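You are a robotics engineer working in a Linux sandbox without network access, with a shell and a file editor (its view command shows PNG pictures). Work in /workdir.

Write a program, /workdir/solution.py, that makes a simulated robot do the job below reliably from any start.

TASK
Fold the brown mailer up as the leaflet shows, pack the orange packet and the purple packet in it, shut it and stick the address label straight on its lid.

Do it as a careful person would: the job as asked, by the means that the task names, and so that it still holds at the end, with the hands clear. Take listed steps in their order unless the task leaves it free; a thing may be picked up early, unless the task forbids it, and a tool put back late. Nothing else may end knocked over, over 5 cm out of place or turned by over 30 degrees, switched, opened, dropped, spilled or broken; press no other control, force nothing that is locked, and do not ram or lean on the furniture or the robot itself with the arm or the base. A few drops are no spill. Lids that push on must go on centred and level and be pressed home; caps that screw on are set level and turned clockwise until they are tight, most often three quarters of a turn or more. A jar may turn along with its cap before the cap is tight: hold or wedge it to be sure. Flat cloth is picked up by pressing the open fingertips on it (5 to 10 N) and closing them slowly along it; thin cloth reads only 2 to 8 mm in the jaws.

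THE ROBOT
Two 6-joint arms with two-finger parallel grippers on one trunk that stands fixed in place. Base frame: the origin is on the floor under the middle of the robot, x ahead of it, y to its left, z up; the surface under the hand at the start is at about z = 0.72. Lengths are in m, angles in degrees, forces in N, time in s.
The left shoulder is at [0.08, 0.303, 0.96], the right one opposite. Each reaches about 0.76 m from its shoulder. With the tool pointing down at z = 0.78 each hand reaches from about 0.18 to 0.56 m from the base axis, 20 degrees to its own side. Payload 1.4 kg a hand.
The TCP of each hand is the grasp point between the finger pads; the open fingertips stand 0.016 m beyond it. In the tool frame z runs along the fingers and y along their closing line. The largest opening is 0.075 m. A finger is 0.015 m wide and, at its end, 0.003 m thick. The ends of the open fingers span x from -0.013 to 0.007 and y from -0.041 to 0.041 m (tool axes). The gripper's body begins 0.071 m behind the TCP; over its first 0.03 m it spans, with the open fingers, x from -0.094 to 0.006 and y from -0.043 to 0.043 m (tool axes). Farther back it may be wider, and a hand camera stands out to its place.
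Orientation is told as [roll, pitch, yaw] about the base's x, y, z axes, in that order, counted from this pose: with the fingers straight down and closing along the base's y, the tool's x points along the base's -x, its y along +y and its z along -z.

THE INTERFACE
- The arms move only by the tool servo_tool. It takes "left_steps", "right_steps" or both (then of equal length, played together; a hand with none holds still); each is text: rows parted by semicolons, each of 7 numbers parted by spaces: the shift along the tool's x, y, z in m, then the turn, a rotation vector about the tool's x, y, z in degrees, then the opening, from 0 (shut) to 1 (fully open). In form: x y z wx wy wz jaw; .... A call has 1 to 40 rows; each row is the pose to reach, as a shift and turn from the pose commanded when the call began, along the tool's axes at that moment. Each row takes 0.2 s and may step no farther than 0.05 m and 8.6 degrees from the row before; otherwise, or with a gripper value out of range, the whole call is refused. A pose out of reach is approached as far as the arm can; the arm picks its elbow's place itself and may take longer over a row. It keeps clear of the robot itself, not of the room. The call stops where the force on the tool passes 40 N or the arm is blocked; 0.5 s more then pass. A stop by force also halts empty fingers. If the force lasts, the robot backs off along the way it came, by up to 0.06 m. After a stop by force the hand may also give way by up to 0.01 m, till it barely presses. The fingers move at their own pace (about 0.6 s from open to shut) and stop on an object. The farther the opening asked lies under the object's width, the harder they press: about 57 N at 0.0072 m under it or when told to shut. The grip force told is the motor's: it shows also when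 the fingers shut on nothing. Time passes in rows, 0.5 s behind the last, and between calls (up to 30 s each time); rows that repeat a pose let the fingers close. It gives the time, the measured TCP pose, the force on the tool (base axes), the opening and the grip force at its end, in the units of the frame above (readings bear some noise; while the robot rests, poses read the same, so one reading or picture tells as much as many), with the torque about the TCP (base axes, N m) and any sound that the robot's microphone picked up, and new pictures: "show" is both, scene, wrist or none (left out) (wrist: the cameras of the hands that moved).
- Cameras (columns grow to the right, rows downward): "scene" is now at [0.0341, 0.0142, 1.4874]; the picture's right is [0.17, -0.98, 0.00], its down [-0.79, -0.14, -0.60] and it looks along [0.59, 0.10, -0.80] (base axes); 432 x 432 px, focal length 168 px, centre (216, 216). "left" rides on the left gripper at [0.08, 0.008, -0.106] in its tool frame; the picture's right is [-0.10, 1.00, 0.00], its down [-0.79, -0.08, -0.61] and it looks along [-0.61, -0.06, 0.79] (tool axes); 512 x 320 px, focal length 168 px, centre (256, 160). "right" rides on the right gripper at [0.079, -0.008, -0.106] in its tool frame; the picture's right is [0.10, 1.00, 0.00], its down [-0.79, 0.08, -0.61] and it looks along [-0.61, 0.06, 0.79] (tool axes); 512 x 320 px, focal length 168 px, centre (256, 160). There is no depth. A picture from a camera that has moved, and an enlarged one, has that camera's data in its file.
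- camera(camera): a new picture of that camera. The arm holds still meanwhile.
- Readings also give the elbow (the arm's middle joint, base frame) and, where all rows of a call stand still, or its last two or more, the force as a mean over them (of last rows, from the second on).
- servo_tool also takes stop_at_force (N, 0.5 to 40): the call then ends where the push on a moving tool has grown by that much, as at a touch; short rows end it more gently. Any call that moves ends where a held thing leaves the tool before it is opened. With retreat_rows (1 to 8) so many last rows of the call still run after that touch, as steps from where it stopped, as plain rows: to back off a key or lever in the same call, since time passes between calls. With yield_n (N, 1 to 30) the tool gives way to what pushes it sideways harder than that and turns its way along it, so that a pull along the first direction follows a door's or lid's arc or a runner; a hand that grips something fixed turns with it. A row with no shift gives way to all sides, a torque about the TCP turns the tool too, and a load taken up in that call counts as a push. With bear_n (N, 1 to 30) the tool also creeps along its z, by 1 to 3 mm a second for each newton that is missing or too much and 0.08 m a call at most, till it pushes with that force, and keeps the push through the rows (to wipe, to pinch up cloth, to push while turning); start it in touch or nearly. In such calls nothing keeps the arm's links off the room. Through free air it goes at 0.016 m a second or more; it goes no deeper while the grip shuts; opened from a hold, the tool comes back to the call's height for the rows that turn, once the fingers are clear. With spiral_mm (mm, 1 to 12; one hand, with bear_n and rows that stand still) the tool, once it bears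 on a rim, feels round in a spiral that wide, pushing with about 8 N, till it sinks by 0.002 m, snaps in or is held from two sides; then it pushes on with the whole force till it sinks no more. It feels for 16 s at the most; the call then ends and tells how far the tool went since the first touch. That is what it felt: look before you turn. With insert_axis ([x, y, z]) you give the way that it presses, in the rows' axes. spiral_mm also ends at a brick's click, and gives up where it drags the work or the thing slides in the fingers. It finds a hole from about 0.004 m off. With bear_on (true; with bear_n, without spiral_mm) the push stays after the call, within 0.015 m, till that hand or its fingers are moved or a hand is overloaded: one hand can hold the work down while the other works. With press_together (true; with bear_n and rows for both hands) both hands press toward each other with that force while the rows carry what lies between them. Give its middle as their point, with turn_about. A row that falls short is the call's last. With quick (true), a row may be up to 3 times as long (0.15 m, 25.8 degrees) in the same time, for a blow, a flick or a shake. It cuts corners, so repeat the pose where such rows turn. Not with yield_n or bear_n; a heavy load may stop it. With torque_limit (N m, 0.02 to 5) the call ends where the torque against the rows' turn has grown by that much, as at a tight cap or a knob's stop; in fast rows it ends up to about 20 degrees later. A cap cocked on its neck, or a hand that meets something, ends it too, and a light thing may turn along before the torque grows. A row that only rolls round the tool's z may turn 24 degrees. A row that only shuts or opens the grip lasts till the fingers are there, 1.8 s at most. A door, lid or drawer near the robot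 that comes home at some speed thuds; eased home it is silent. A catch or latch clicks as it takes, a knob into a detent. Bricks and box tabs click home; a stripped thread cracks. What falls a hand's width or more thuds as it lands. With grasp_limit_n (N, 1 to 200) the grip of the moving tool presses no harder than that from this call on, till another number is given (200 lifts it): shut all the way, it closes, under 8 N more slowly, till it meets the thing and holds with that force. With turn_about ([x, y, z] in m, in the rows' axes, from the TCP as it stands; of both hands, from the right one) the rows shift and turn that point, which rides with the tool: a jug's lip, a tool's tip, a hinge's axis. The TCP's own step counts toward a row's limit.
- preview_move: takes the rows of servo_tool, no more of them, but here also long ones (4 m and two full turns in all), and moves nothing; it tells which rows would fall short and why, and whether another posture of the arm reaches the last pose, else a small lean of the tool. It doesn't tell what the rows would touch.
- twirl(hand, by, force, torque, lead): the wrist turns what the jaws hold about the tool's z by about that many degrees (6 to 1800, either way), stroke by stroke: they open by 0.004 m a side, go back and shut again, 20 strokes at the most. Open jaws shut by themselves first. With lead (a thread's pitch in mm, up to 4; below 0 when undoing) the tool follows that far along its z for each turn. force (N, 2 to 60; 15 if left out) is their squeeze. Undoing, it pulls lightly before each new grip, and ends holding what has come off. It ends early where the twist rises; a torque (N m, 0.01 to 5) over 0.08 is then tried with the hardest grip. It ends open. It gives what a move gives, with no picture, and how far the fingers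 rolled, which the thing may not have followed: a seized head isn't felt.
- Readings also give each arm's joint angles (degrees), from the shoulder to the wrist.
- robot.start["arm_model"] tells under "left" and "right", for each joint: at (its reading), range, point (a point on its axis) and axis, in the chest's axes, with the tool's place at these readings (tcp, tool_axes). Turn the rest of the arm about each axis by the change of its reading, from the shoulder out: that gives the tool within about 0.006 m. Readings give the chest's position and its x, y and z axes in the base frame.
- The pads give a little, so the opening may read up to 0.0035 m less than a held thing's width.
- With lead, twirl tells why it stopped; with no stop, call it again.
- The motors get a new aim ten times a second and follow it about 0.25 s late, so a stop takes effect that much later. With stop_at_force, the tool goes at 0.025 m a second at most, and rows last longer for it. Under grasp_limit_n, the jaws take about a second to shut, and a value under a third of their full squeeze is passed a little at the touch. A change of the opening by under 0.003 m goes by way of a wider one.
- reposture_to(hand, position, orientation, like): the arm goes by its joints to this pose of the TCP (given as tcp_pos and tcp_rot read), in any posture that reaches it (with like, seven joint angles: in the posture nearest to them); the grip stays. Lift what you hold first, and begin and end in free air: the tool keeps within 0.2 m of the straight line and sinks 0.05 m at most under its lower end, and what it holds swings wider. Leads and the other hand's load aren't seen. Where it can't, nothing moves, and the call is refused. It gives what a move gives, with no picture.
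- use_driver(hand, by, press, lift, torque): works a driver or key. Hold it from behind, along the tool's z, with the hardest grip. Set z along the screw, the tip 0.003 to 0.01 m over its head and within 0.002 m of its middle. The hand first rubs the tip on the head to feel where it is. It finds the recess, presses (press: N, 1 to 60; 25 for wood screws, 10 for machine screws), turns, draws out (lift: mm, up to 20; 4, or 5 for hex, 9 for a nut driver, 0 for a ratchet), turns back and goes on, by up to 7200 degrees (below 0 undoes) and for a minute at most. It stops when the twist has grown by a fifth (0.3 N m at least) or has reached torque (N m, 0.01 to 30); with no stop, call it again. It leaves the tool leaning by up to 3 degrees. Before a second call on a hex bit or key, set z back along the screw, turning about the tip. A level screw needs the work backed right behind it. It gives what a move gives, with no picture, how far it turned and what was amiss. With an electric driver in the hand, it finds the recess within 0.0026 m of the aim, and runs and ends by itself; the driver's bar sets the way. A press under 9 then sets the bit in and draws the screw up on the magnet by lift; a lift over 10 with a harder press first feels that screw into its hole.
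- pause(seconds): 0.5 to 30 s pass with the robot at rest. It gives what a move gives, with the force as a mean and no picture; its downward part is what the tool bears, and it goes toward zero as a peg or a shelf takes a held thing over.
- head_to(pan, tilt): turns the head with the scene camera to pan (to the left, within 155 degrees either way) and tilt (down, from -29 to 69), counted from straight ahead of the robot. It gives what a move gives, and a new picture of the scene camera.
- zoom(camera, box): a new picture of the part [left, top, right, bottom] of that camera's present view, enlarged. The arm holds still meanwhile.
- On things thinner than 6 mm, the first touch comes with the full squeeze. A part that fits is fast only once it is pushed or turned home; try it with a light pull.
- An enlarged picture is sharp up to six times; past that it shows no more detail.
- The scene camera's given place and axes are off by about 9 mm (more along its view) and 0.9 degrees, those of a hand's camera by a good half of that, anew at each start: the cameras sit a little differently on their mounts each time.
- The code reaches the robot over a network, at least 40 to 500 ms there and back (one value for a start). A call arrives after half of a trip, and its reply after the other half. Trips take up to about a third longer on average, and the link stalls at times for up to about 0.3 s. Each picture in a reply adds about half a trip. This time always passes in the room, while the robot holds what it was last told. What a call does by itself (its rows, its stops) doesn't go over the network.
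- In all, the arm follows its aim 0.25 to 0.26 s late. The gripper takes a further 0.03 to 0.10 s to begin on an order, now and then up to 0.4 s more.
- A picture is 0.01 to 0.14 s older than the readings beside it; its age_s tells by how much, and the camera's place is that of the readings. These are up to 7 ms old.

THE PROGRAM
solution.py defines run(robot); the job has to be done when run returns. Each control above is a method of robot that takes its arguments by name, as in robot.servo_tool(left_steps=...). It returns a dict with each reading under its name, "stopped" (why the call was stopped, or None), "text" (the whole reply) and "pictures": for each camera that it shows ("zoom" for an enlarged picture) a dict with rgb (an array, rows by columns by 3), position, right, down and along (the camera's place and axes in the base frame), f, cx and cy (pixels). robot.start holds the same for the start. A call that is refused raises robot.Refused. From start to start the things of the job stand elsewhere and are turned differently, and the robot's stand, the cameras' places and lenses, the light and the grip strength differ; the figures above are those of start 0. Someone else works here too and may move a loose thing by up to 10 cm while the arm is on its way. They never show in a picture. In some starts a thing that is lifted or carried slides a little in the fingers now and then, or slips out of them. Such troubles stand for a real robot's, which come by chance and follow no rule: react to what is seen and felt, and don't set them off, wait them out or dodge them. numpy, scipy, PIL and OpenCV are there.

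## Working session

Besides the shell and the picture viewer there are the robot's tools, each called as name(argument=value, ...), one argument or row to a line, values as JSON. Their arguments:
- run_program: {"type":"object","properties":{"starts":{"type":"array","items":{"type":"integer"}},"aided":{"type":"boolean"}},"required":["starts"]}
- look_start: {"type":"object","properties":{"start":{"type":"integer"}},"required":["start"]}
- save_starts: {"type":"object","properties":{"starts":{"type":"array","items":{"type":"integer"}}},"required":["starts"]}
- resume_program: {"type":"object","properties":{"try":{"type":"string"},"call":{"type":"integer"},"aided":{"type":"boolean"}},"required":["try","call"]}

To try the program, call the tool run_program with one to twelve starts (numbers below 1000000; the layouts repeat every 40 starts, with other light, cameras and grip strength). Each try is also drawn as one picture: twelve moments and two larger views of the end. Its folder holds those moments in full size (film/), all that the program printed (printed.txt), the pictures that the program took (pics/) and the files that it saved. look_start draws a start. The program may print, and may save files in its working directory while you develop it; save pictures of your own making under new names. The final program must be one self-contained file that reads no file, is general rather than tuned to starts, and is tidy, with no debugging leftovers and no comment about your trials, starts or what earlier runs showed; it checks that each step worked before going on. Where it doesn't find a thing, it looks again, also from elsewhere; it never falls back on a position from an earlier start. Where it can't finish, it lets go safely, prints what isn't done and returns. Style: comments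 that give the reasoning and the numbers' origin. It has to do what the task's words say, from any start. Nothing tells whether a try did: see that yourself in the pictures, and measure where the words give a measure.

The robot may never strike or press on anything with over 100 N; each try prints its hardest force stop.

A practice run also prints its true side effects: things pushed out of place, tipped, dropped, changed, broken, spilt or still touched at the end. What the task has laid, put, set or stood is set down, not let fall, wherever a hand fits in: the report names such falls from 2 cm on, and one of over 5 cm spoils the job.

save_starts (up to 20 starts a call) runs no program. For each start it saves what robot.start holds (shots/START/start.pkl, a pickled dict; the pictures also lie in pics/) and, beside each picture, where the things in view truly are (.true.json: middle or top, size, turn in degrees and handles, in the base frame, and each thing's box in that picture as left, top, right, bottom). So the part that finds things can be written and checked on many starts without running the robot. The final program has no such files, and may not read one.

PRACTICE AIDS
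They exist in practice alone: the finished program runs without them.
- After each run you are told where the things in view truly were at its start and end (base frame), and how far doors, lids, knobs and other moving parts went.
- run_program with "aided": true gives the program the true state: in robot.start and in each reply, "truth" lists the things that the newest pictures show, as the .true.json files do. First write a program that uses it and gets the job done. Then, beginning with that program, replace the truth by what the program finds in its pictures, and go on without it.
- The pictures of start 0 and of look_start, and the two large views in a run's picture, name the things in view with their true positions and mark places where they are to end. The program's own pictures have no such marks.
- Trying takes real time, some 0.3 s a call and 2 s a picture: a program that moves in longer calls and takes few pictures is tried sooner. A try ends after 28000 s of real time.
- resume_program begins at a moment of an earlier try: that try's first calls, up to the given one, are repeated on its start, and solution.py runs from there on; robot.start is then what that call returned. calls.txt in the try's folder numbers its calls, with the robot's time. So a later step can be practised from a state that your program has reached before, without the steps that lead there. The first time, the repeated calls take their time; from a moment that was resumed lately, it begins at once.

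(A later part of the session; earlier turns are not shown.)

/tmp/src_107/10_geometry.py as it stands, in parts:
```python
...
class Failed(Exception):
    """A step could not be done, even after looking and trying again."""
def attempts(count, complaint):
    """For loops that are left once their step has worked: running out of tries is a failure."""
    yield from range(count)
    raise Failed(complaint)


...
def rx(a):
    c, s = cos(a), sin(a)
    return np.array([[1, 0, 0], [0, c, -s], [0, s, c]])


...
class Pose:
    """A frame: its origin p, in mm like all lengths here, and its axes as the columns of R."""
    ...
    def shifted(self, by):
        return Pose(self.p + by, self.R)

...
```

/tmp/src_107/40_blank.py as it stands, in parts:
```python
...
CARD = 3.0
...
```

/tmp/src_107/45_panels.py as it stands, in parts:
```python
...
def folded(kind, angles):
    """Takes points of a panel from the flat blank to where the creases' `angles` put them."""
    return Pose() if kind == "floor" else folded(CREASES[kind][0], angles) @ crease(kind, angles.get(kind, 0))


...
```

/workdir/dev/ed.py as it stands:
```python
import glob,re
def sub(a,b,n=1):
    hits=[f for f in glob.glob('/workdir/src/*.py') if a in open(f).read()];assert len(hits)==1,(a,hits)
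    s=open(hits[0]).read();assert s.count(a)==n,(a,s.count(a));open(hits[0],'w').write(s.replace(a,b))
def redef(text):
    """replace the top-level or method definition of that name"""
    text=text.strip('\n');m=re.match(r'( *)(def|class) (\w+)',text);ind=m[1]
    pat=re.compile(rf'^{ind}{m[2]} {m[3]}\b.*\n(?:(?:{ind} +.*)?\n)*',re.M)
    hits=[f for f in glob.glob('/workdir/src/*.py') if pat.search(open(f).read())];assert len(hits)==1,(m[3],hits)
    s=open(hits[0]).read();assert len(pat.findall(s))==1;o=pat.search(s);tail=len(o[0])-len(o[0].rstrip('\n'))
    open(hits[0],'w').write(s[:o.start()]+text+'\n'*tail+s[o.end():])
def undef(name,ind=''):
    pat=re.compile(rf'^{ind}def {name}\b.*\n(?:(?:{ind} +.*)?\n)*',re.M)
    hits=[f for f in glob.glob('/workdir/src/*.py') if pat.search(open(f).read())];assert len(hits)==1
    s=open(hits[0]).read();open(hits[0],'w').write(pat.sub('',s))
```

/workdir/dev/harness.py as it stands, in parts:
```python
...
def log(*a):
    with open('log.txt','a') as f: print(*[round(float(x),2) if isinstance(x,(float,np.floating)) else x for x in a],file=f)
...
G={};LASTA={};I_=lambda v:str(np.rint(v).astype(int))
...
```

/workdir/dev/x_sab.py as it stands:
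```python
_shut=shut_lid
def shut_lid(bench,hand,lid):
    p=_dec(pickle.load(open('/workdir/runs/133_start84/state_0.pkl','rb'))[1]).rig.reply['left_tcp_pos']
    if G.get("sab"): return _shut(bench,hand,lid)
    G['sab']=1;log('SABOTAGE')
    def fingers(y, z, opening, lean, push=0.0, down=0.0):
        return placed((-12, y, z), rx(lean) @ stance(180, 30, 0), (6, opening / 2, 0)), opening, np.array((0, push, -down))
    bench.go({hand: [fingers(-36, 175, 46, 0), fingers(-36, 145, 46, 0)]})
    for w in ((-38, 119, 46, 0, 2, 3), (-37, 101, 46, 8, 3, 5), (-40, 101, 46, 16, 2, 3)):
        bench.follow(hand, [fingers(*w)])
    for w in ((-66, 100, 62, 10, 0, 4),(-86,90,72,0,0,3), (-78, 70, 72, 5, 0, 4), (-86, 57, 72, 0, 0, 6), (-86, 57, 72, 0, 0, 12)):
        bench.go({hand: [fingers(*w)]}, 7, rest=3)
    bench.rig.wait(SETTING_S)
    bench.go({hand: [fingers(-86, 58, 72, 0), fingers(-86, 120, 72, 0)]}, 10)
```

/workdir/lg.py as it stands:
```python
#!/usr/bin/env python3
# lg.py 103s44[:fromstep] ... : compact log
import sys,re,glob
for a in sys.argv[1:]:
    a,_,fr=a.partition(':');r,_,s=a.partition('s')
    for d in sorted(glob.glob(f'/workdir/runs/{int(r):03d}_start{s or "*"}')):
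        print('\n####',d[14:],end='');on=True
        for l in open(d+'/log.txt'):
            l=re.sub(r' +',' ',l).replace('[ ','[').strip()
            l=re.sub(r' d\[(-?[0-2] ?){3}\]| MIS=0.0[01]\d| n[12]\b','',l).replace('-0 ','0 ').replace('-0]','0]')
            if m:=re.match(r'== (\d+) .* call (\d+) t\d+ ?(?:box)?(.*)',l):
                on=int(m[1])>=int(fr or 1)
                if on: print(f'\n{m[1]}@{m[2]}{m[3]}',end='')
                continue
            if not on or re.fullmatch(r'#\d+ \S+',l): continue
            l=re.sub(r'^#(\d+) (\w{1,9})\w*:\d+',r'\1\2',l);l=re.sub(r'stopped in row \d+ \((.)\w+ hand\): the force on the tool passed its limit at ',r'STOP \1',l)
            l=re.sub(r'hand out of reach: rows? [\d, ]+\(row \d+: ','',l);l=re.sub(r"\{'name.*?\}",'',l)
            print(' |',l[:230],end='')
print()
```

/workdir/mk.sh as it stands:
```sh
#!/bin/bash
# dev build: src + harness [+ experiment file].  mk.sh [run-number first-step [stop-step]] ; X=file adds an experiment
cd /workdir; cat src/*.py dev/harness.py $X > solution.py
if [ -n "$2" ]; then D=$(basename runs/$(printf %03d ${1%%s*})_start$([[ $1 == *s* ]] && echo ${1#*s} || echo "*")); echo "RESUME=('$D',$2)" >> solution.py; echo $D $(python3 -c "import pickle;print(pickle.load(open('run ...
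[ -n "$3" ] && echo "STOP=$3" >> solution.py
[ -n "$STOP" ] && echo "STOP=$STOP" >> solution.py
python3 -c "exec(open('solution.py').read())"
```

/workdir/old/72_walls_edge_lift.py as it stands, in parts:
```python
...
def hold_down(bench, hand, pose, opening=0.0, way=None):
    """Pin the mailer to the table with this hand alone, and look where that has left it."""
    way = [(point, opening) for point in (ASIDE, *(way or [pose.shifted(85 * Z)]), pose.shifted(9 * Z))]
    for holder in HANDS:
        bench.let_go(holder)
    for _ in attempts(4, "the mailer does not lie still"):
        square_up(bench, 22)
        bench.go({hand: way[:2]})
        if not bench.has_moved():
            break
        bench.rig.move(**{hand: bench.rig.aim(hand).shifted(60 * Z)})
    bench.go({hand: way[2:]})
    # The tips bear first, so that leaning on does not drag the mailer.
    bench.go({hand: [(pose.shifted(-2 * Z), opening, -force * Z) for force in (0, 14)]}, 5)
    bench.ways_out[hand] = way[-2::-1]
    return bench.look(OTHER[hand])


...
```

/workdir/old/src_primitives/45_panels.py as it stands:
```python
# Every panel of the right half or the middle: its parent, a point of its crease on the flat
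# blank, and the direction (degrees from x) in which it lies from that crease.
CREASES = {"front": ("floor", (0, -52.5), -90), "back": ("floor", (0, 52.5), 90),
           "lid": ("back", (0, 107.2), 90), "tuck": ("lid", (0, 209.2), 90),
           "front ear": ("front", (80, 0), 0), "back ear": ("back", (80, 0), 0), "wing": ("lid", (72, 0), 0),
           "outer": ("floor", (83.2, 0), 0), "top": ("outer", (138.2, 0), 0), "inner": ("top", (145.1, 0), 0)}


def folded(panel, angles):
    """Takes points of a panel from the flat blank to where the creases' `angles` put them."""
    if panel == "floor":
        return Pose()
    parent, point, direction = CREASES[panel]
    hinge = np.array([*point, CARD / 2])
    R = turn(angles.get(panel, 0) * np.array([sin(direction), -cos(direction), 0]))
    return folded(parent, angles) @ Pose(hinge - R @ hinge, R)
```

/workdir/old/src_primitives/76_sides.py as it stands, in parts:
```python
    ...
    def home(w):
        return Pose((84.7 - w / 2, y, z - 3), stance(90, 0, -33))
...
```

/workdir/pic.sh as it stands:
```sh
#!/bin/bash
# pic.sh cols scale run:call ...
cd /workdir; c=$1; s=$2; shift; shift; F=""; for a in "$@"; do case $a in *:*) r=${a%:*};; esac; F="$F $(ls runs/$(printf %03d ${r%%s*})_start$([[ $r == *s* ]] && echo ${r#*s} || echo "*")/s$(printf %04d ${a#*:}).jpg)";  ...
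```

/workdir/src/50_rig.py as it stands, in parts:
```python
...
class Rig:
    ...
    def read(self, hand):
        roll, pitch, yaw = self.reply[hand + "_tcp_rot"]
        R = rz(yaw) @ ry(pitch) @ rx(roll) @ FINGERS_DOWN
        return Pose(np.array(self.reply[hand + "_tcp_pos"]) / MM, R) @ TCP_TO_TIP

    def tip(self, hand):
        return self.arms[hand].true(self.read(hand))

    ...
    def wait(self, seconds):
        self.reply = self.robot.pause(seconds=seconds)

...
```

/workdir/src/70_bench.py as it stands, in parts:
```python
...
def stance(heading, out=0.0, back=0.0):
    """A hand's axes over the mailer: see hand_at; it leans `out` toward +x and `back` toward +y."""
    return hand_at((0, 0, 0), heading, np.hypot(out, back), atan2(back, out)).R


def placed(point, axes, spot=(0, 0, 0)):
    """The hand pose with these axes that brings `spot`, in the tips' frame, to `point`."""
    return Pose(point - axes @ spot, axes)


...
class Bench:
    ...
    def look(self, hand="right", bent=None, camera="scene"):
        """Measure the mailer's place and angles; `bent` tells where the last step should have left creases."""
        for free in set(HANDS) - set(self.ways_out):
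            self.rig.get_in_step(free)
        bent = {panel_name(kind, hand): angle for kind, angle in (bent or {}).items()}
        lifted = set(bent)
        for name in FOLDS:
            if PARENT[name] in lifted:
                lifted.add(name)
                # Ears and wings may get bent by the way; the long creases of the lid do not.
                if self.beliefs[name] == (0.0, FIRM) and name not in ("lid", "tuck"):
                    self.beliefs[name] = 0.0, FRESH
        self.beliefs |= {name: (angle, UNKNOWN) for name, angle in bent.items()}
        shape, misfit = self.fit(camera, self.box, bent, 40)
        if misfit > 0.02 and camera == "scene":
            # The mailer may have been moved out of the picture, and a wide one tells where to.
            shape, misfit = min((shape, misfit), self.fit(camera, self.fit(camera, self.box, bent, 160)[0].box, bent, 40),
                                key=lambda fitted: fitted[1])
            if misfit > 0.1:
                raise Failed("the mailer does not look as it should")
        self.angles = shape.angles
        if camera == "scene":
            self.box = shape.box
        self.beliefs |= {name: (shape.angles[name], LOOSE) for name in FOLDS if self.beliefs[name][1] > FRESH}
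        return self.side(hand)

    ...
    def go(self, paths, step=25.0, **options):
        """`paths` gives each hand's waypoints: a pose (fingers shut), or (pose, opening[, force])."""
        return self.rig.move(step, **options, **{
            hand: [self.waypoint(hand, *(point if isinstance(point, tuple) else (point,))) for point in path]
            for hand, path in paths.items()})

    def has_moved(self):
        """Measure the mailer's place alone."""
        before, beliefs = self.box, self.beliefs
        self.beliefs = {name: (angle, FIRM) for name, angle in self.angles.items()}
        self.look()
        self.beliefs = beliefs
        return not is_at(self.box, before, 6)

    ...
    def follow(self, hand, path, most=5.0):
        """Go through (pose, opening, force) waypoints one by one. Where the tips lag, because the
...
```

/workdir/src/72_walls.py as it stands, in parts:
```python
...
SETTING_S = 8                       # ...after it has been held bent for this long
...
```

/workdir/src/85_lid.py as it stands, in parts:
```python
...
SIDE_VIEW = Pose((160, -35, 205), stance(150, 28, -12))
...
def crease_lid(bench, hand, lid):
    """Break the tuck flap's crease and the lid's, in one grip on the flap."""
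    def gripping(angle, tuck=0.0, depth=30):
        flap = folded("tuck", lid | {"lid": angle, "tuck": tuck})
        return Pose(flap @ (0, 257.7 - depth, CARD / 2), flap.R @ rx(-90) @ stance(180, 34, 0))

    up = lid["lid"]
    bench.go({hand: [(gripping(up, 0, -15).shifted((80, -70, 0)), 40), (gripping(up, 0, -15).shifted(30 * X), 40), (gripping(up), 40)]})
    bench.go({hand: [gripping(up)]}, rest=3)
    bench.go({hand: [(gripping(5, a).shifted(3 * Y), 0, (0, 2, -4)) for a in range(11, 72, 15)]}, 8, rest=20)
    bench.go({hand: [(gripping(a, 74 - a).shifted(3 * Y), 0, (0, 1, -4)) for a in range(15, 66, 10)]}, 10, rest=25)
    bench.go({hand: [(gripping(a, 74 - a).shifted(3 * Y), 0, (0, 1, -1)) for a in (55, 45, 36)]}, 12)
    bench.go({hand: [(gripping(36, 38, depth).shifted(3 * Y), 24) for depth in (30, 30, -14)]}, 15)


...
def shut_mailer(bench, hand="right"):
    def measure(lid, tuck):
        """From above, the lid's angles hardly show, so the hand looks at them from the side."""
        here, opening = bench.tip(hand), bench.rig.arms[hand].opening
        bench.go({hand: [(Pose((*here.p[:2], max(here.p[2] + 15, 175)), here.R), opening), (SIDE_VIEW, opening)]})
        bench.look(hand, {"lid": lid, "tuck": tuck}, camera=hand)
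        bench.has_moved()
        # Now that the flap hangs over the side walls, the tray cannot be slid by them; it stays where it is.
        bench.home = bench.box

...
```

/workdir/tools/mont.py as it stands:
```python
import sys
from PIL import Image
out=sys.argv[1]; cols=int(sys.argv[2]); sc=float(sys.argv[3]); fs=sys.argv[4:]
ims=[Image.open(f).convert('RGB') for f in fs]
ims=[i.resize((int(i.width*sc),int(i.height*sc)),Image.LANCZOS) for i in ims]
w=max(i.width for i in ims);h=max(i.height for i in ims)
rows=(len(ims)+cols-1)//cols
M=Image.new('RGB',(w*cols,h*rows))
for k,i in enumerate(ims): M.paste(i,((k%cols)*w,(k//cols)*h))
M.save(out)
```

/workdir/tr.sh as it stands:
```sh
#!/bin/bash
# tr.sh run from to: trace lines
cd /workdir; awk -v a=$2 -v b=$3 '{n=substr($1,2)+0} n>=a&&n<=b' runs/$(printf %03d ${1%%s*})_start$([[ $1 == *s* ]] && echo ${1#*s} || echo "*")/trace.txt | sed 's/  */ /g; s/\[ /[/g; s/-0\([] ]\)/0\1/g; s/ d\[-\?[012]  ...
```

```bash
cd /workdir; ./lg.py 137s84:17 | cut -c1-1500; ./tr.sh 137s84 480 560 | grep shut_lid | head -36
```

```text
#### 137_start84
17@404 [382 21] -87 | ! 413 crease_lid:10 right the arm would meet the robot's body; short by 0.004 m and 0.0 degrees) | 418shut_mail d[3 -2 -1] MIS=0.041 B=92. Lid=27. Tk=37 | 419has_moved mv[-2 2 1] | 442shut_mail d[0 -4 -4] Tk=65 | 443has_moved mv[0 4 5] | 446has_moved Tk=65. | SABOTAGE | ! 463 shut_lid:12 stopped in row 10 (right hand): the held thing left the tool | 467shut_mail d[2 21 0] B=88. Lid=44. Tk=73 | 468has_moved mv[-2 -21 0] | ! 497 shut_lid:20 stopped in row 1 (right hand): the held thing left the tool | 507shut_mail d[5 115 -4] tilt15 F=94 Lid=95/40 Tk=86 | 510has_moved mv[0 -123 6] d[-2 -8 2] tilt15 | ! 511 let_go:2 left the arm would meet the robot's body; short by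 0.004 m and 2.0 degrees)
18@512 [245 1] -75
#480 shut_lid:20 d[2 0 2] tilt2 Lid=40 Tk=71 H18 |r [-19 1 103] e[0 -4 -1] F[-1 1 0] w71.2
#481 shut_lid:20 d[1 -1 2] Tk=67 H17 |r [-17 -6 98] e[-1 2 2] F[4 -5 1] w71.1
#482 shut_lid:20 d[1 -1 2] Lid=43 H18 |r [-16 -13 95] e[1 3 1] F[0 1 0] w71.1
#483 shut_lid:20 d[2 0 2] tilt2 Lid=41 Tk=70 H19 |r [-18 5 95] e[1 -4 -2] F[3 -4 2] w71.2
#484 shut_lid:20 d[2 0 2] Tk=66 H18 |r [-17 -3 92] e[1 1 1] F[-1 1 -1] w71.1
#485 shut_lid:20 d[2 0 2] Lid=44 H18 |r [-15 -9 88] e[2 1 0] F[2 -3 0] w71.1
#486 shut_lid:20 d[2 0 2] tilt3 Lid=41 Tk=69 H18 |r [-17 10 91] e[1 -4 -1] F[3 -2 1] w71.2
#487 shut_lid:20 d[2 0 2] tilt1 Tk=66 H17 |r [-17 3 87] e[0 1 2] F[2 -2 2] w71.1
#488 shut_lid:20 d[2 0 2] Lid=42 H17 |r [-16 -3 83] e[1 2 2] F[3 -2 1] w71.1
#489 shut_lid:20 d[2 0 2] tilt3 Lid=40 Tk=68 H17 |r [-17 17 88] e[1 -3 -1] F[3 -4 2] w71.2
#490 shut_lid:20 Tk=66 H18 |r [-17 8 83] e[0 1 2] F[-2 1 2] w71.1
#491 shut_lid:20 Lid=42 H18 |r [-16 4 79] e[2 2 1] F[0 1 2] w71.1
#492 shut_lid:20 d[5 19 1] tilt2 Lid=31 Tk=87 H17 |r [-19 0 82] e[-9 20 14] F[1 2 4] w47.5
#493 shut_lid:20 d[5 19 1] H17 |r [-19 -5 80] e[-12 33 20] F[2 1 6] w47.6
#494 shut_lid:20 d[5 20 1] H17 |r [-19 -5 80] e[-12 34 21] F[3 0 8] w47.6
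#495 shut_lid:20 d[5 19 2] tilt14 Lid=39 H18 |r [-19 10 80] e[-9 32 19] F[3 -1 7] w47.8
#496 shut_lid:20 d[8 58 -1] tilt37 B=83 Lid=59 H17 |r [-20 -12 69] e[-14 32 16] F[-1 5 6] w46.8
#498 shut_lid:20 d[7 68 -2] tilt38 Tk=92 H21 |r [-18 -19 66] e[-12 24 13] F[-2 2 12] w46.4
#499 shut_lid:22 d[7 68 -2] tilt38 Lid=51 Tk=96 H21 |r [-19 -18 68] e[-9 21 9] F[2 -1 10] w62.0
#500 shut_lid:22 d[7 69 -2] tilt37 F=88 Lid=46 Tk=99 H22 |r [-19 -18 68] e[-9 30 11] F[3 1 13] w71.2
#501 shut_lid:22 d[7 69 -2] tilt38 H21 |r [-19 -19 66] e[-11 37 14] F[3 4 17] w71.2
#502 shut_lid:22 d[7 70 -2] tilt38 H21 |r [-17 -21 63] e[-17 42 18] F[1 4 24] w71.2
#504 shut_lid:24 d[5 104 -3] tilt29 Tk=62 H22 |r [-13 -52 118] e[4 -2 -5] F[0 1 -2] w71.7
```

```bash
cd /workdir && ./tr.sh 137s84 455 479; ./pic.sh 3 1 137s84:467 468 507
```

```text
#455 shut_lid:8 H18 |r [-15 -19 107] e[-2 -3 -1] F[-3 4 0] w46.2
#456 shut_lid:8 Lid=43 H19 |r [-16 -19 108] e[-1 -4 -2] F[2 -2 0] w45.9
#457 shut_lid:10 d[-1 4 0] Tk=68 H17 |r [-15 -34 108] e[-4 9 6] F[3 -4 2] w62.8
#458 shut_lid:10 d[0 9 -1] tilt1 Lid=48 Tk=64 H17 |r [-16 -40 98] e[-3 13 9] F[2 -4 11] w73.6
#459 shut_lid:10 d[0 6 0] tilt21 Lid=75 Tk=62 H16 |r [-17 -28 83] e[-6 20 13] F[6 -7 17] w74.1
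#460 shut_lid:10 d[3 7 0] tilt27 F=92 B=85 Lid=87 Tk=60 H17 |r [-18 -27 71] e[-9 30 20] F[7 -8 28] w75.0
#461 shut_lid:10 d[3 7 0] tilt27 H16 |r [-16 -28 69] e[-15 35 25] F[5 -8 36] w75.0
#464 shut_lid:12 d[2 21 0] Lid=46 Tk=65 H20 |r [-17 -49 121] e[1 1 -2] F[0 0 -2] w71.1
#465 shut_mailer:26 d[2 21 0] H22 |r [161 -33 206] e[1 2 1] F[-1 4 1] w71.1
#469 fence_in:4 |l [173 -37 118] e[3 -2 -2] F[-1 3 1] w70.8
#471 fence_in:4 |l [136 81 57] e[0 0 0] F[0 -6 2] w70.8
#473 fence_in:4 |l [20 64 35] e[-1 -1 0] F[-1 6 -3] w70.8
#474 fence_in:4 |l [22 63 22] e[-18 0 28] F[1 3 18] w69.9
#476 shut_lid:18 H18 |r [-16 -30 109] e[1 0 1] F[0 0 3] w71.1
#477 shut_lid:20 tilt2 Lid=41 Tk=72 H19 |r [-17 -3 110] e[1 -5 -1] F[0 0 0] w71.2
#478 shut_lid:20 Tk=68 H18 |r [-17 -9 107] e[1 2 2] F[0 -1 3] w71.1
#479 shut_lid:20 Lid=42 Tk=66 H18 |r [-17 -16 104] e[1 2 2] F[0 2 1] w71.1
```

View /tmp/m.png

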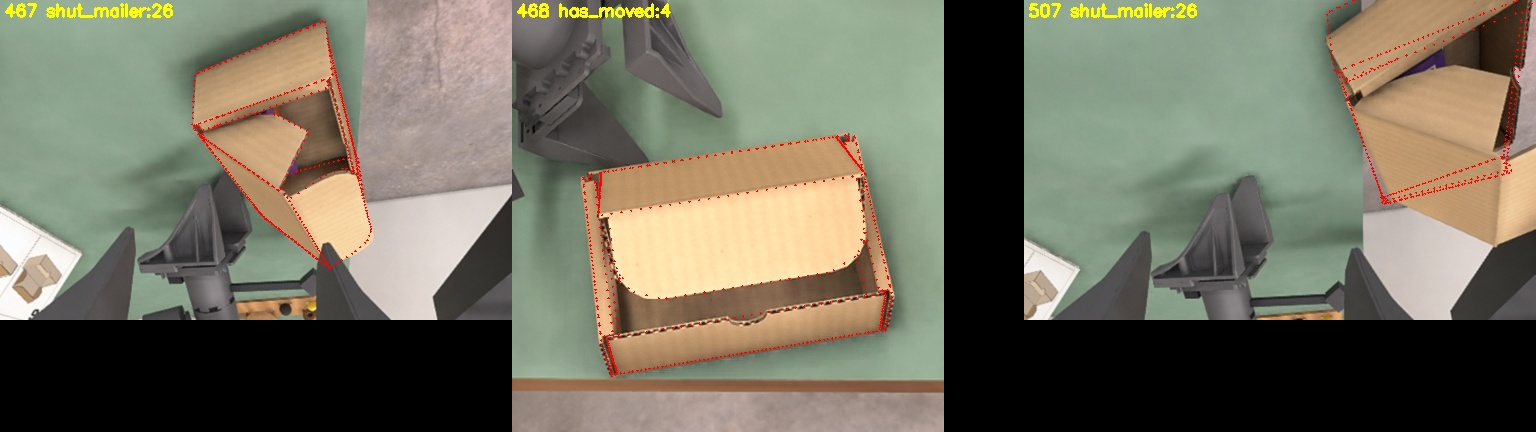

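```bash
cd /workdir && cat > /tmp/e.py <<'E'
exec(open('dev/ed.py').read())
redef('''
def shut_lid(bench, hand, lid):
    """The front fingertip steers the flap in behind the front wall while the rear one lowers the lid."""
    def fingers(angle, y, z, opening, lean, push=0.0, down=0.0):
        """Where the front tip has the lid at `angle` on a square back wall; turned on with a lid that is past that."""
        turned = Pose(hinge, rx(max(0, lid["back"] + lid["lid"] - 90 - angle))) @ Pose((0, -54.5, -56))
        pose = turned @ placed((-12, y, z), rx(lean) @ stance(180, 30, 0), (6, opening / 2, 0))
        return pose, opening, turned.R @ (0, push, -down)

    hinge = folded("back", lid) @ (0, 107.2, CARD / 2)
    start, opening, _ = fingers(32, -36, 145, 46, 0)
    bench.go({hand: [(start.shifted(z * Z), opening) for z in (45, 0)]})
    for way in ((37, -38, 119, 46, 0, 2, 3), (49, -37, 101, 46, 8, 3, 5), (58, -36, 80, 46, 16, 4, 5),
                (63, -38, 70, 46, 19, 4, 5), (68, -42, 62, 46, 20, 3, 5), (76, -47, 58, 46, 12, 3, 6)):
        bench.follow(hand, [fingers(*way)])
    # The flap is now 20 mm inside, and the rear finger can move up to the lid's front to press it home.
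    for way in ((80, -62, 60, 62, 6, 0, 5), (85, -78, 59, 72, 3, 0, 5), (90, -86, 57, 72, 0, 0, 6), (90, -86, 57, 72, 0, 0, 12)):
        bench.go({hand: [fingers(*way)]}, 7, rest=3)
    bench.rig.wait(SETTING_S)
    bench.go({hand: [fingers(90, -86, z, 72, 0) for z in (58, 120)]}, 10)
''')
E
python3 /tmp/e.py; sed -i 's/(-40, 101, 46, 16, 2, 3)/(-37, 91, 46, 16, 3, 5)/; s/(-66, 100, 62, 10, 0, 4),(-86,90,72,0,0,3)/(-62, 86, 62, 10, 0, 2)/' dev/x_sab.py; X=dev/x_sab.py ./mk.sh 134s84 17 18
```

```text
134_start84 404
```

resume_program(
  try="134_start84",
  call=404,
  aided=true,
)

```text
start 84: the program ran to its end; ended at 1186 s after 105 calls; force stops 0; side effects: none; picture: runs/138_start84/film.png
truly, at the start (base frame, m): brown mailer middle [0.482, 0.138, 0.721], turned 153.0 degrees; orange packet middle [0.371, 0.377, 0.728], turned -80.0 degrees; brown mailer inside top [0.48, 0.135, 0.723], turned 153.0 degrees; purple packet middle [0.54, 0.371, 0.728], turned 140.0 degrees; address label middle [0.551, -0.284, 0.795], turned -58.0 degrees; brown mailer right inner wall middle [0.329, 0.217, 0.721], turned to 0.0 degrees (shut 90.0, open 0.0); brown mailer right wall top middle [0.356, 0.203, 0.721], turned to 0.0 degrees (shut 90.0, open 0.0); brown mailer right outer wall middle [0.384, 0.189, 0.721], turned to -0.0 degrees (shut 90.0, open 0.0); brown mailer right front ear middle [0.427, 0.255, 0.721], turned to -0.0 degrees (shut 90.0, open 0.0); brown mailer right back ear middle [0.355, 0.115, 0.721], turned to 0.0 degrees (shut 90.0, open 0.0); brown mailer front wall middle [0.519, 0.209, 0.721], turned to 0.0 degrees (shut 90.0, open 0.0); brown mailer right lid wing middle [0.328, 0.039, 0.721], turned to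 0.0 degrees (shut 90.0, open 0.0); brown mailer tuck flap middle [0.375, -0.069, 0.721], turned to -0.0 degrees (shut 90.0, open 0.0); brown mailer back wall middle [0.445, 0.067, 0.721], turned to -0.0 degrees (shut 90.0, open 0.0); brown mailer lid middle [0.41, -0.003, 0.721], turned to -0.0 degrees (shut 90.0, open 0.0); brown mailer left lid wing middle [0.491, -0.045, 0.721], turned to 0.0 degrees (shut 90.0, open 0.0)
truly, at the end (base frame, m): brown mailer middle [0.325, 0.015, 0.721], turned -84.0 degrees; orange packet middle [0.331, 0.012, 0.731], turned 94.0 degrees; brown mailer inside top [0.329, 0.016, 0.723], turned -84.0 degrees; purple packet middle [0.332, 0.011, 0.747], turned 97.0 degrees; address label middle [0.551, -0.284, 0.795], turned -58.0 degrees; brown mailer left wall top middle [0.317, 0.095, 0.777], turned to 83.4 degrees (shut 90.0, open 0.0); brown mailer left front ear middle [0.287, 0.092, 0.748], turned to 89.4 degrees (shut 90.0, open 0.0); brown mailer left outer wall middle [0.316, 0.098, 0.749], turned to 89.5 degrees (shut 90.0, open 0.0); brown mailer left inner wall middle [0.317, 0.091, 0.75], turned to 95.8 degrees (shut 90.0, open 0.0); brown mailer left lid wing middle [0.318, 0.085, 0.754], turned to 94.4 degrees (shut 90.0, open 0.0); brown mailer right wall top middle [0.333, -0.065, 0.777], turned to 81.9 degrees (shut 90.0, open 0.0); brown mailer lid middle [0.325, 0.015, 0.774], turned to 91.2 degrees (shut 90.0, open 0.0); brown mailer front wall middle [0.272, 0.01, 0.749], turned to 88.6 degrees (shut 90.0, open 0.0); brown mailer tuck flap middle [0.275, 0.01, 0.748], turned to 88.3 degrees (shut 90.0, open 0.0); brown mailer right outer wall middle [0.333, -0.068, 0.749], turned to 89.5 degrees (shut 90.0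, open 0.0); brown mailer right lid wing middle [0.332, -0.055, 0.754], turned to 94.0 degrees (shut 90.0, open 0.0)
truly, parts that move: brown mailer right inner wall turns from 90 (shut) to 0 (open) degrees: 0 at the start, 0 to 97.5 on the way, 97.2 at the end; brown mailer right wall top turns from 90 (shut) to 0 (open) degrees: 0 at the start, 0 to 81.9 on the way, 81.9 at the end; brown mailer right outer wall turns from 90 (shut) to 0 (open) degrees: -0 at the start, -0 to 89.5 on the way, 89.5 at the end; brown mailer right front ear turns from 90 (shut) to 0 (open) degrees: -0 at the start, -0 to 89.4 on the way, 89.4 at the end; brown mailer right back ear turns from 90 (shut) to 0 (open) degrees: 0 at the start, 0 to 89.5 on the way, 89.5 at the end; brown mailer front wall turns from 90 (shut) to 0 (open) degrees: 0 at the start, 0 to 88.7 on the way, 88.6 at the end; brown mailer right lid wing turns from 90 (shut) to 0 (open) degrees: 0 at the start, 0 to 94.2 on the way, 94 at the end; brown mailer tuck flap turns from 90 (shut) to 0 (open) degrees: -0 at the start, -0.6 to 120.3 on the way, 88.3 at the end
```

```bash
cd /workdir; ./lg.py 138s84:17 | cut -c1-1500; ./tr.sh 138s84 466 560 | grep shut_lid | head -26
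```

```text
#### 138_start84
17@404 [382 21] -87 | ! 413 crease_lid:10 right the arm would meet the robot's body; short by 0.004 m and 0.0 degrees) | 418shut_mail d[-1 7 5] MIS=0.041 B=91. Lid=26. Tk=43 | 419has_moved mv[1 -7 -5] | 422has_moved Tk=40. | 448shut_mail d[3 -6 -4] Tk=64 | 449has_moved mv[-3 6 5] | 452has_moved Tk=64. | SABOTAGE | ! 469 shut_lid:12 stopped in row 7 (right hand): the held thing left the tool | 473shut_mail d[-7 43 2] | 474has_moved mv[6 -42 -1] | ! 494 shut_lid:13 stopped in row 1 (right hand): the held thing left the tool | 506shut_mail d[0 9 -3] Lid=96/91 Tk=87. | 507has_moved mv[1 -9 3]
18@509 [328 12] -85
#466 shut_lid:10 d[3 1 2] Lid=45 Tk=106 H18 |r [-24 -11 70] e[-16 45 19] F[4 -1 14] w72.5
#467 shut_lid:10 d[4 1 2] Tk=108 H18 |r [-22 -13 66] e[-24 50 22] F[4 1 19] w72.8
#470 shut_lid:12 d[-7 43 2] Lid=26 Tk=64 H20 |r [-16 -51 118] e[1 -1 -5] F[1 0 -3] w72.0
#482 shut_lid:10 H20 |r [-14 -18 150] e[3 -1 2] F[-1 0 3] w45.7
#483 shut_lid:13 d[1 -3 0] Lid=38 Tk=75 H17 |r [-14 -18 122] e[1 -5 2] F[-1 -1 4] w45.7
#484 shut_lid:13 d[0 -3 0] Lid=48 Tk=92 H18 |r [-11 -19 103] e[-1 -6 0] F[-4 3 0] w46.0
#485 shut_lid:13 d[0 -3 0] Lid=46 H18 |r [-14 -19 105] e[2 -6 -1] F[2 -2 -1] w46.0
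#486 shut_lid:13 d[0 -5 -2] Lid=57 Tk=104 H18 |r [-12 -18 87] e[-2 -6 0] F[1 -2 5] w46.0
#487 shut_lid:13 d[0 -5 -2] H18 |r [-13 -18 87] e[2 -5 -1] F[4 -5 2] w46.0
#488 shut_lid:13 d[0 -5 -2] H18 |r [-14 -18 87] e[5 -5 -3] F[-1 1 1] w46.0
#489 shut_lid:13 d[0 -5 -2] Lid=62 Tk=106 H19 |r [-12 -19 80] e[-3 -3 2] F[0 -1 5] w46.0
#490 shut_lid:13 d[0 -5 -2] H17 |r [-13 -19 79] e[0 -2 0] F[-2 -1 3] w46.2
#491 shut_lid:13 d[1 -5 -2] H18 |r [-14 -20 79] e[2 -1 0] F[4 -2 0] w46.2
#492 shut_lid:13 d[1 -5 -2] Lid=68 Tk=104 H19 |r [-14 -22 72] e[-5 2 5] F[0 0 4] w46.4
#493 shut_lid:13 d[1 -5 -2] H18 |r [-15 -23 71] e[-4 3 3] F[4 -3 3] w46.4
#495 shut_lid:13 d[1 -5 -2] Lid=79 Tk=98 H18 |r [-12 -23 64] e[-4 4 4] F[0 -2 1] w45.8
#496 shut_lid:13 d[1 -5 -2] H18 |r [-13 -25 64] e[-1 7 3] F[-1 1 4] w45.8
#497 shut_lid:13 d[1 -4 -2] H18 |r [-15 -27 64] e[1 8 2] F[0 1 3] w45.8
#498 shut_lid:16 d[1 -2 -2] H18 |r [-13 -33 64] e[-5 9 5] F[1 -2 3] w62.4
#499 shut_lid:16 d[0 2 -2] Lid=84 Tk=95 H18 |r [-13 -42 61] e[-4 10 3] F[2 -1 3] w72.5
#500 shut_lid:16 d[0 9 -3] Lid=91 Tk=88 H17 |r [-11 -49 55] e[-4 10 3] F[2 -3 3] w72.5
#501 shut_lid:16 d[0 9 -3] H18 |r [-10 -51 54] e[-13 15 9] F[0 0 10] w72.5
#503 shut_lid:18 d[0 9 -3] H18 |r [-16 -52 122] e[1 2 -1] F[1 0 -3] w72.4
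```

```bash
cd /workdir && cat > /tmp/e.py <<'E'
exec(open('dev/ed.py').read())
sub('''    def fingers(angle, y, z, opening, lean, push=0.0, down=0.0):
        """Where the front tip has the lid at `angle` on a square back wall; turned on with a lid that is past that."""
        turned = Pose(hinge, rx(max(0, lid["back"] + lid["lid"] - 90 - angle))) @ Pose((0, -54.5, -56))
''','''    def fingers(angle, y, z, opening, lean, push=0.0, down=0.0, least=0):
        """The front tip where it has the lid `angle` from upright; turned on with a lid that is past that."""
        turned = Pose(hinge, rx(max(least, lid["back"] + lid["lid"] - 90 - angle))) @ Pose((0, -54.5, -56))
''')
sub('fingers(32, -36, 145, 46, 0)','fingers(32, -36, 145, 46, 0, least=-15)')
sub('''    up = lid["lid"]
    bench.go({hand: [(gripping(up, 0, -15).shifted((80, -70, 0)), 40), (gripping(up, 0, -15).shifted(30 * X), 40), (gripping(up), 40)]})
    bench.go({hand: [gripping(up)]}, rest=3)
''','''    above, start = (gripping(lid["lid"], lid["tuck"], depth) for depth in (-15, 30))
    bench.go({hand: [(pose, 40) for pose in (above.shifted((80, -70, 0)), above.shifted(30 * X), start)]})
    bench.go({hand: [start]}, rest=3)
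''')
E
python3 /tmp/e.py; cat > dev/x_sab.py <<'E'
_shut=shut_lid
def shut_lid(bench,hand,lid):
    if G.get('sab'): return _shut(bench,hand,lid)
    G['sab']=1;log('SABOTAGE')
    def on(a,f=0,c=0):
        P=folded('lid',lid|{'lid':a});return Pose(P@(-5,200,-c),stance(180,30,0)),0,f*P.R[:,2]
    bench.go({hand:[on(lid['lid'],0,12)[0].shifted(50*Z),on(lid['lid'],0,12)]})
    bench.go({hand:[on(a,3) for a in np.linspace(lid['lid'],85,7)]+[on(88,10)]},8)
    bench.rig.wait(8)
    bench.go({hand:[on(a) for a in (80,70,60,45)]+[on(45)[0].shifted(40*Z)]},10)
E
X=dev/x_sab.py ./mk.sh 134s84 17 18
```

```text
134_start84 404
```

resume_program(
  try="134_start84",
  call=404,
  aided=true,
)

```text
start 84: the program ran to its end; ended at 1095 s after 56 calls; force stops 0; side effects: ord mailer on the floor; ord orange on the floor; ord purple on the floor; picture: runs/139_start84/film.png
truly, at the start (base frame, m): brown mailer middle [0.482, 0.138, 0.721], turned 153.0 degrees; orange packet middle [0.371, 0.377, 0.728], turned -80.0 degrees; brown mailer inside top [0.48, 0.135, 0.723], turned 153.0 degrees; purple packet middle [0.54, 0.371, 0.728], turned 140.0 degrees; address label middle [0.551, -0.284, 0.795], turned -58.0 degrees; brown mailer right inner wall middle [0.329, 0.217, 0.721], turned to 0.0 degrees (shut 90.0, open 0.0); brown mailer right wall top middle [0.356, 0.203, 0.721], turned to 0.0 degrees (shut 90.0, open 0.0); brown mailer right outer wall middle [0.384, 0.189, 0.721], turned to -0.0 degrees (shut 90.0, open 0.0); brown mailer right front ear middle [0.427, 0.255, 0.721], turned to -0.0 degrees (shut 90.0, open 0.0); brown mailer right back ear middle [0.355, 0.115, 0.721], turned to 0.0 degrees (shut 90.0, open 0.0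); brown mailer front wall middle [0.519, 0.209, 0.721], turned to 0.0 degrees (shut 90.0, open 0.0); brown mailer right lid wing middle [0.328, 0.039, 0.721], turned to 0.0 degrees (shut 90.0, open 0.0); brown mailer tuck flap middle [0.375, -0.069, 0.721], turned to -0.0 degrees (shut 90.0, open 0.0); brown mailer back wall middle [0.445, 0.067, 0.721], turned to -0.0 degrees (shut 90.0, open 0.0); brown mailer lid middle [0.41, -0.003, 0.721], turned to -0.0 degrees (shut 90.0, open 0.0); brown mailer left lid wing middle [0.491, -0.045, 0.721], turned to 0.0 degrees (shut 90.0, open 0.0)
truly, at the end (base frame, m): brown mailer middle [0.486, 0.056, 0.054], turned -78.0 degrees; orange packet middle [0.379, 0.025, 0.008], turned 32.0 degrees; brown mailer inside top [0.485, 0.055, 0.058], turned -78.0 degrees; purple packet middle [0.304, 0.047, 0.017], turned 119.0 degrees; address label middle [0.551, -0.284, 0.795], turned -58.0 degrees; label feeder middle [0.591, -0.258, 0.757], turned -58.0 degrees
truly, parts that move: brown mailer right inner wall turns from 90 (shut) to 0 (open) degrees: 0 at the start, 0 to 97.5 on the way, 97.4 at the end; brown mailer right wall top turns from 90 (shut) to 0 (open) degrees: 0 at the start, 0 to 81.8 on the way, 81.8 at the end; brown mailer right outer wall turns from 90 (shut) to 0 (open) degrees: -0 at the start, -0 to 89.5 on the way, 89.5 at the end; brown mailer right front ear turns from 90 (shut) to 0 (open) degrees: -0 at the start, -0 to 89.4 on the way, 89.4 at the end; brown mailer right back ear turns from 90 (shut) to 0 (open) degrees: 0 at the start, 0 to 89.5 on the way, 89.5 at the end; brown mailer front wall turns from 90 (shut) to 0 (open) degrees: 0 at the start, 0 to 88.7 on the way, 88.6 at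 the end; brown mailer right lid wing turns from 90 (shut) to 0 (open) degrees: 0 at the start, 0 to 94.2 on the way, 94 at the end; brown mailer tuck flap turns from 90 (shut) to 0 (open) degrees: -0 at the start, -0.8 to 121.7 on the way, 65.8 at the end
```

```bash
cd /workdir; ./lg.py 139s84:17 | cut -c1-1500; ./tr.sh 139s84 460 560 | grep shut_lid | head -22
```

```text
#### 139_start84
17@404 [382 21] -87 | ! 413 crease_lid:10 right the arm would meet the robot's body; short by 0.004 m and 0.0 degrees) | 418shut_mail MIS=0.041 B=91. Lid=29. Tk=37 | 442shut_mail d[2 -4 -4] Tk=65 | 443has_moved mv[-2 4 5] | 446has_moved Tk=65. | SABOTAGE | ! 451 shut_lid:6 heard: thud, thud, thud, thud | 455shut_mail d[7 -107 -3] tilt86 MIS=0.152 Lid=92 Tk=86 | 458has_moved mv[-25 -170 -2] d[-27 -275 -5] tilt86 | ! 459 let_go:2 left the arm would meet the robot's body; short by 0.006 m and 2.0 degrees)
18@460 [214 24] -84
```

```bash
cd /workdir && sed -n 60,204p src/45_panels.py; cat > /tmp/e.py <<'E'
exec(open('dev/ed.py').read())
sub('''        here, opening = bench.tip(hand), bench.rig.arms[hand].opening
        bench.go({hand: [(Pose((*here.p[:2], max(here.p[2] + 15, 175)), here.R), opening), (SIDE_VIEW, opening)]})
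        bench.look(hand, {"lid": lid, "tuck": tuck}, camera=hand)
        bench.has_moved()
''','''        for _ in attempts(4, "the mailer does not lie still"):
            here, opening = bench.tip(hand), bench.rig.arms[hand].opening
            bench.go({hand: [(Pose((*here.p[:2], max(here.p[2] + 15, 175)), here.R), opening), (SIDE_VIEW, opening)]})
            bench.look(hand, {"lid": lid, "tuck": tuck}, camera=hand)
            if not bench.has_moved():
                break
''')
sub('''        self.angles = shape.angles
''','''        if shape.box.p[0] < self.table.edge:
            raise Failed("the mailer is no longer on the table")
        self.angles = shape.angles
''')
E
python3 /tmp/e.py; cat > dev/x_sab.py <<'E'
_shut=shut_lid
def shut_lid(bench,hand,lid):
    if G.get('sab'): return _shut(bench,hand,lid)
    G['sab']=1;log('SABOTAGE')
    def on(a,f=0,c=0):
        P=folded('lid',lid|{'lid':a});return Pose(P@(-5,209,0)+(c-2)*Z,rx(np.interp(a,(30,88),(-22,12)))@stance(180,30,0)),22,-f*Z
    bench.go({hand:[on(lid['lid'],0,50),on(lid['lid'],0,12)]})
    bench.go({hand:[on(a,2) for a in np.linspace(lid['lid'],85,7)]+[on(88,10)]},8)
    bench.rig.wait(8)
    bench.go({hand:[on(a,0,5) for a in (80,70,60,50)]+[on(50,0,50)]},10)
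E
X=dev/x_sab.py ./mk.sh 134s84 17 18
```

```text
RIMS = [Rim(*OUTLINES[kind]) for kind, _ in PANELS.values()]
CUT = np.concatenate([rim.cut for rim in RIMS])


class Shape:
    """The mailer in the base frame, from x, y, yaw and the angles of FOLDS."""

    def __init__(self, state):
        self.state = np.array(state, float)
        self.angles = dict(zip(FOLDS, self.state[3:]))
        self.box = on_table(*self.state[:3])
        poses = {"floor": self.box}
        for name in FOLDS:
            kind, side = PANELS[name]
            mirror = Pose(R=np.diag([-SIDE[side] if PARENT[name] in MIDDLE else 1, 1, 1]))
            poses[name] = poses[PARENT[name]] @ mirror @ crease(kind, self.angles[name])
        self.panels = list(zip(poses.values(), RIMS))

    def rim(self, face=0.0):
        """All rim points, moved toward the card's inner (1) or outer (-1) face."""
        return np.vstack([pose @ (rim.points + face * CARD / 2 * Z) for pose, rim in self.panels])

    def rim_directions(self, outward=False):
        return np.vstack([(np.cross(rim.directions, Z) if outward else rim.directions) @ pose.R.T
                          for pose, rim in self.panels])

    def silhouette(self, picture):
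        mask = np.zeros(picture.rgb.shape[:2], np.uint8)
        for pose, rim in self.panels:
            corners = np.rint(16 * picture.project(pose @ rim.corners)).astype(np.int32)
            cv2.fillConvexPoly(mask, cv2.convexHull(corners), 1, shift=4)
        return mask

    def hides(self, points, eye):
        hidden = np.zeros(len(points), bool)
        for pose, rim in self.panels:
            ends, start = (points - pose.p) @ pose.R, (eye - pose.p) @ pose.R
            behind = (ends[:, 2] - CARD / 2) / (ends[:, 2] - start[2])
            through = ends + behind[:, None] * (start - ends)
            hidden |= (behind > 0.003) & (behind < 1) & (through @ rim.outward.T < rim.bounds).all(1)
        return hidden


class Fit:
    """Finds the Shape that a picture shows, by its silhouette on the mat and by its cut edges."""

    def __init__(self, picture, card, expected, spread):
        self.picture, self.card, self.expected, self.spread = picture, card, expected, spread

    def cut_edges(self, shape, offsets):
        """The cut edges in view: their rim points, pixels and normals, and how much the
        picture looks like such an edge at `offsets` pixels from them."""
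        picture, points = self.picture, shape.rim()
        index = np.flatnonzero(CUT)[~shape.hides(points[CUT], picture.pose.p)]
        pixels, normals = edge_in_picture(picture, points[index], shape.rim_directions()[index])
        probes = pixels[:, None] + normals[:, None] * np.array(offsets)[:, None]
        facing = (shape.rim_directions(True)[index] * unit(picture.pose.p - points[index])).sum(1, keepdims=True)
        # An edge whose flutes face away shows only as a step in brightness between card and card.
        step = abs((sample(picture.slopes, probes) * normals[:, None]).sum(-1))
        step = 0.5 * step / (step + 0.05) * (sample(picture.amid_card, probes) > 0.5) * (points[index, 2:] > TABLE_Z + 10)
        return index, pixels, normals, np.where(facing > 0.3, sample(picture.fluting, probes), step)

    def score(self, state):
        shape = Shape(state)
        _, pixels, _, likeness = self.cut_edges(shape, (-1.5, 0, 1.5))
        # A rim point that fits counts like 15 pixels of the silhouette.
        return (cv2.sumElems(self.card * shape.silhouette(self.picture))[0]
                + 15 * ((likeness.max(1) - 0.2) * abs(sample(self.picture.card, pixels))).sum()
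                - 15 * np.log1p(((state - self.expected) / self.spread) ** 2).sum())

    def scan(self, state, index, changes):
        return max((state + change * np.eye(len(state))[index] for change in changes), key=self.score)

    def outline(self, shape, face, offsets):
        """Like cut_edges, for the points of one face that lie on the silhouette's border."""
        pixels, normals = edge_in_picture(self.picture, shape.rim(face), shape.rim_directions())
        mask = shape.silhouette(self.picture).astype(np.float32)
        normals *= np.where(sample(mask, pixels + 2 * normals) > 0.5, -1, 1)[:, None]
        farther = ((pixels - self.picture.project(shape.rim())) * normals).sum(1) > 0
        index = np.flatnonzero(farther & self.picture.holds(pixels)
                               & (sample(mask, pixels + 2 * normals) + sample(mask, pixels + 5 * normals) < 0.5))
        inside, outside = (sample(self.card, pixels[index, None] + normals[index, None] * (offsets + shift)[:, None])
                           for shift in (-1, 1))
        return index, pixels[index], normals[index], np.clip(np.minimum(inside, -outside), 0, 1)

    def refine(self, state, reaches):
        """Gauss-Newton steps that draw the rim onto the edges found within each reach, in pixels."""
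        for reach in reaches:
            shape, offsets = Shape(state), np.arange(-reach, reach + 0.1, 0.5)
            pixels = self.picture.project(shape.rim())
            moves = np.stack([self.picture.project(Shape(state + nudge).rim()) - pixels
                              for nudge in 0.1 * np.eye(len(state))], -1) / 0.1
            index, _, normals, likeness = map(np.concatenate, zip(
                self.cut_edges(shape, offsets), self.outline(shape, 1, offsets), self.outline(shape, -1, offsets)))
            best = offsets[(likeness * (1 - 0.3 * abs(offsets) / reach)).argmax(1)]
            peak = likeness ** 3 * (abs(offsets - best[:, None]) < 3) + 1e-9
            found, strength = peak @ offsets / peak.sum(1), likeness.max(1)
            rates, change = np.einsum("ij,ijk->ik", normals, moves[index]), np.zeros(len(state))
            for _ in range(4):
                # Neighbouring points share their errors, so each counts for little.
                weights = 0.3 * strength * (strength > 0.2) / (1 + ((found - rates @ change) / (reach / 4)) ** 2)
                pull = 1 / (self.spread ** 2 + (state - self.expected) ** 2)
                knowledge = rates.T * weights @ rates + np.diag(pull)
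                change = np.linalg.solve(knowledge, rates.T @ (weights * found) + pull * (self.expected - state))
            state = state + np.clip(change, -15, 15)
        self.doubt = np.sqrt(np.diag(np.linalg.inv(knowledge)))
        return state

    def misfit(self, state):
        """The share of the silhouette that card and mat contradict, its border left out."""
        mask = Shape(state).silhouette(self.picture)
        inner, outer = (change(mask, np.ones((7, 7))) > 0 for change in (cv2.erode, cv2.dilate))
        return ((inner & (self.card < -0.9)).sum() + (~outer & (self.card > 0.9)).sum()) / (mask.sum() + 1)

    def shifted(self, state):
        """The state with the mailer slid and turned to where its silhouette fits best."""
        options, card = [], np.pad(self.card[::3, ::3], 50)
        for change in range(-30, 31, 5):
            turned = state + change * np.eye(len(state))[2]
            mask = Shape(turned).silhouette(self.picture)[::3, ::3].astype(np.float32)
            corner = cv2.minMaxLoc(cv2.matchTemplate(card, mask, cv2.TM_CCORR))[3]
            middle = self.picture.project(np.array([*state[:2], TABLE_Z + 30])) + 3 * (np.array(corner) - 50)
            options.append(np.r_[self.picture.on_level(middle, TABLE_Z + 30)[:2], turned[2:]])
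        return max(options, key=self.score)

    def solve(self, likely, before):
        """Start from what is likely; failing that, from how it was, and then from anywhere near."""
        results = []
        for start, moved in ((likely, False), (before, False), (likely, True), (before, True)):
            state = self.shifted(start) if moved else start
            for index in np.flatnonzero(self.spread > 15):
                state = self.scan(state, index, range(-60, 61, 5))
            state = self.refine(state, (14, 10, 6))
            for index in 3 + np.flatnonzero(self.spread[3:] > 1):
                state = self.scan(state, index, range(-96, 97, 6) if self.spread[index] > 15 else range(-32, 33, 8))
            state = self.refine(state, (6, 4, 4))
            results.append((self.score(state), state, self.doubt))
            if self.misfit(state) < 0.006:
                break
        _, state, self.doubt = max(results, key=lambda result: result[0])
        return state


134_start84 404
```

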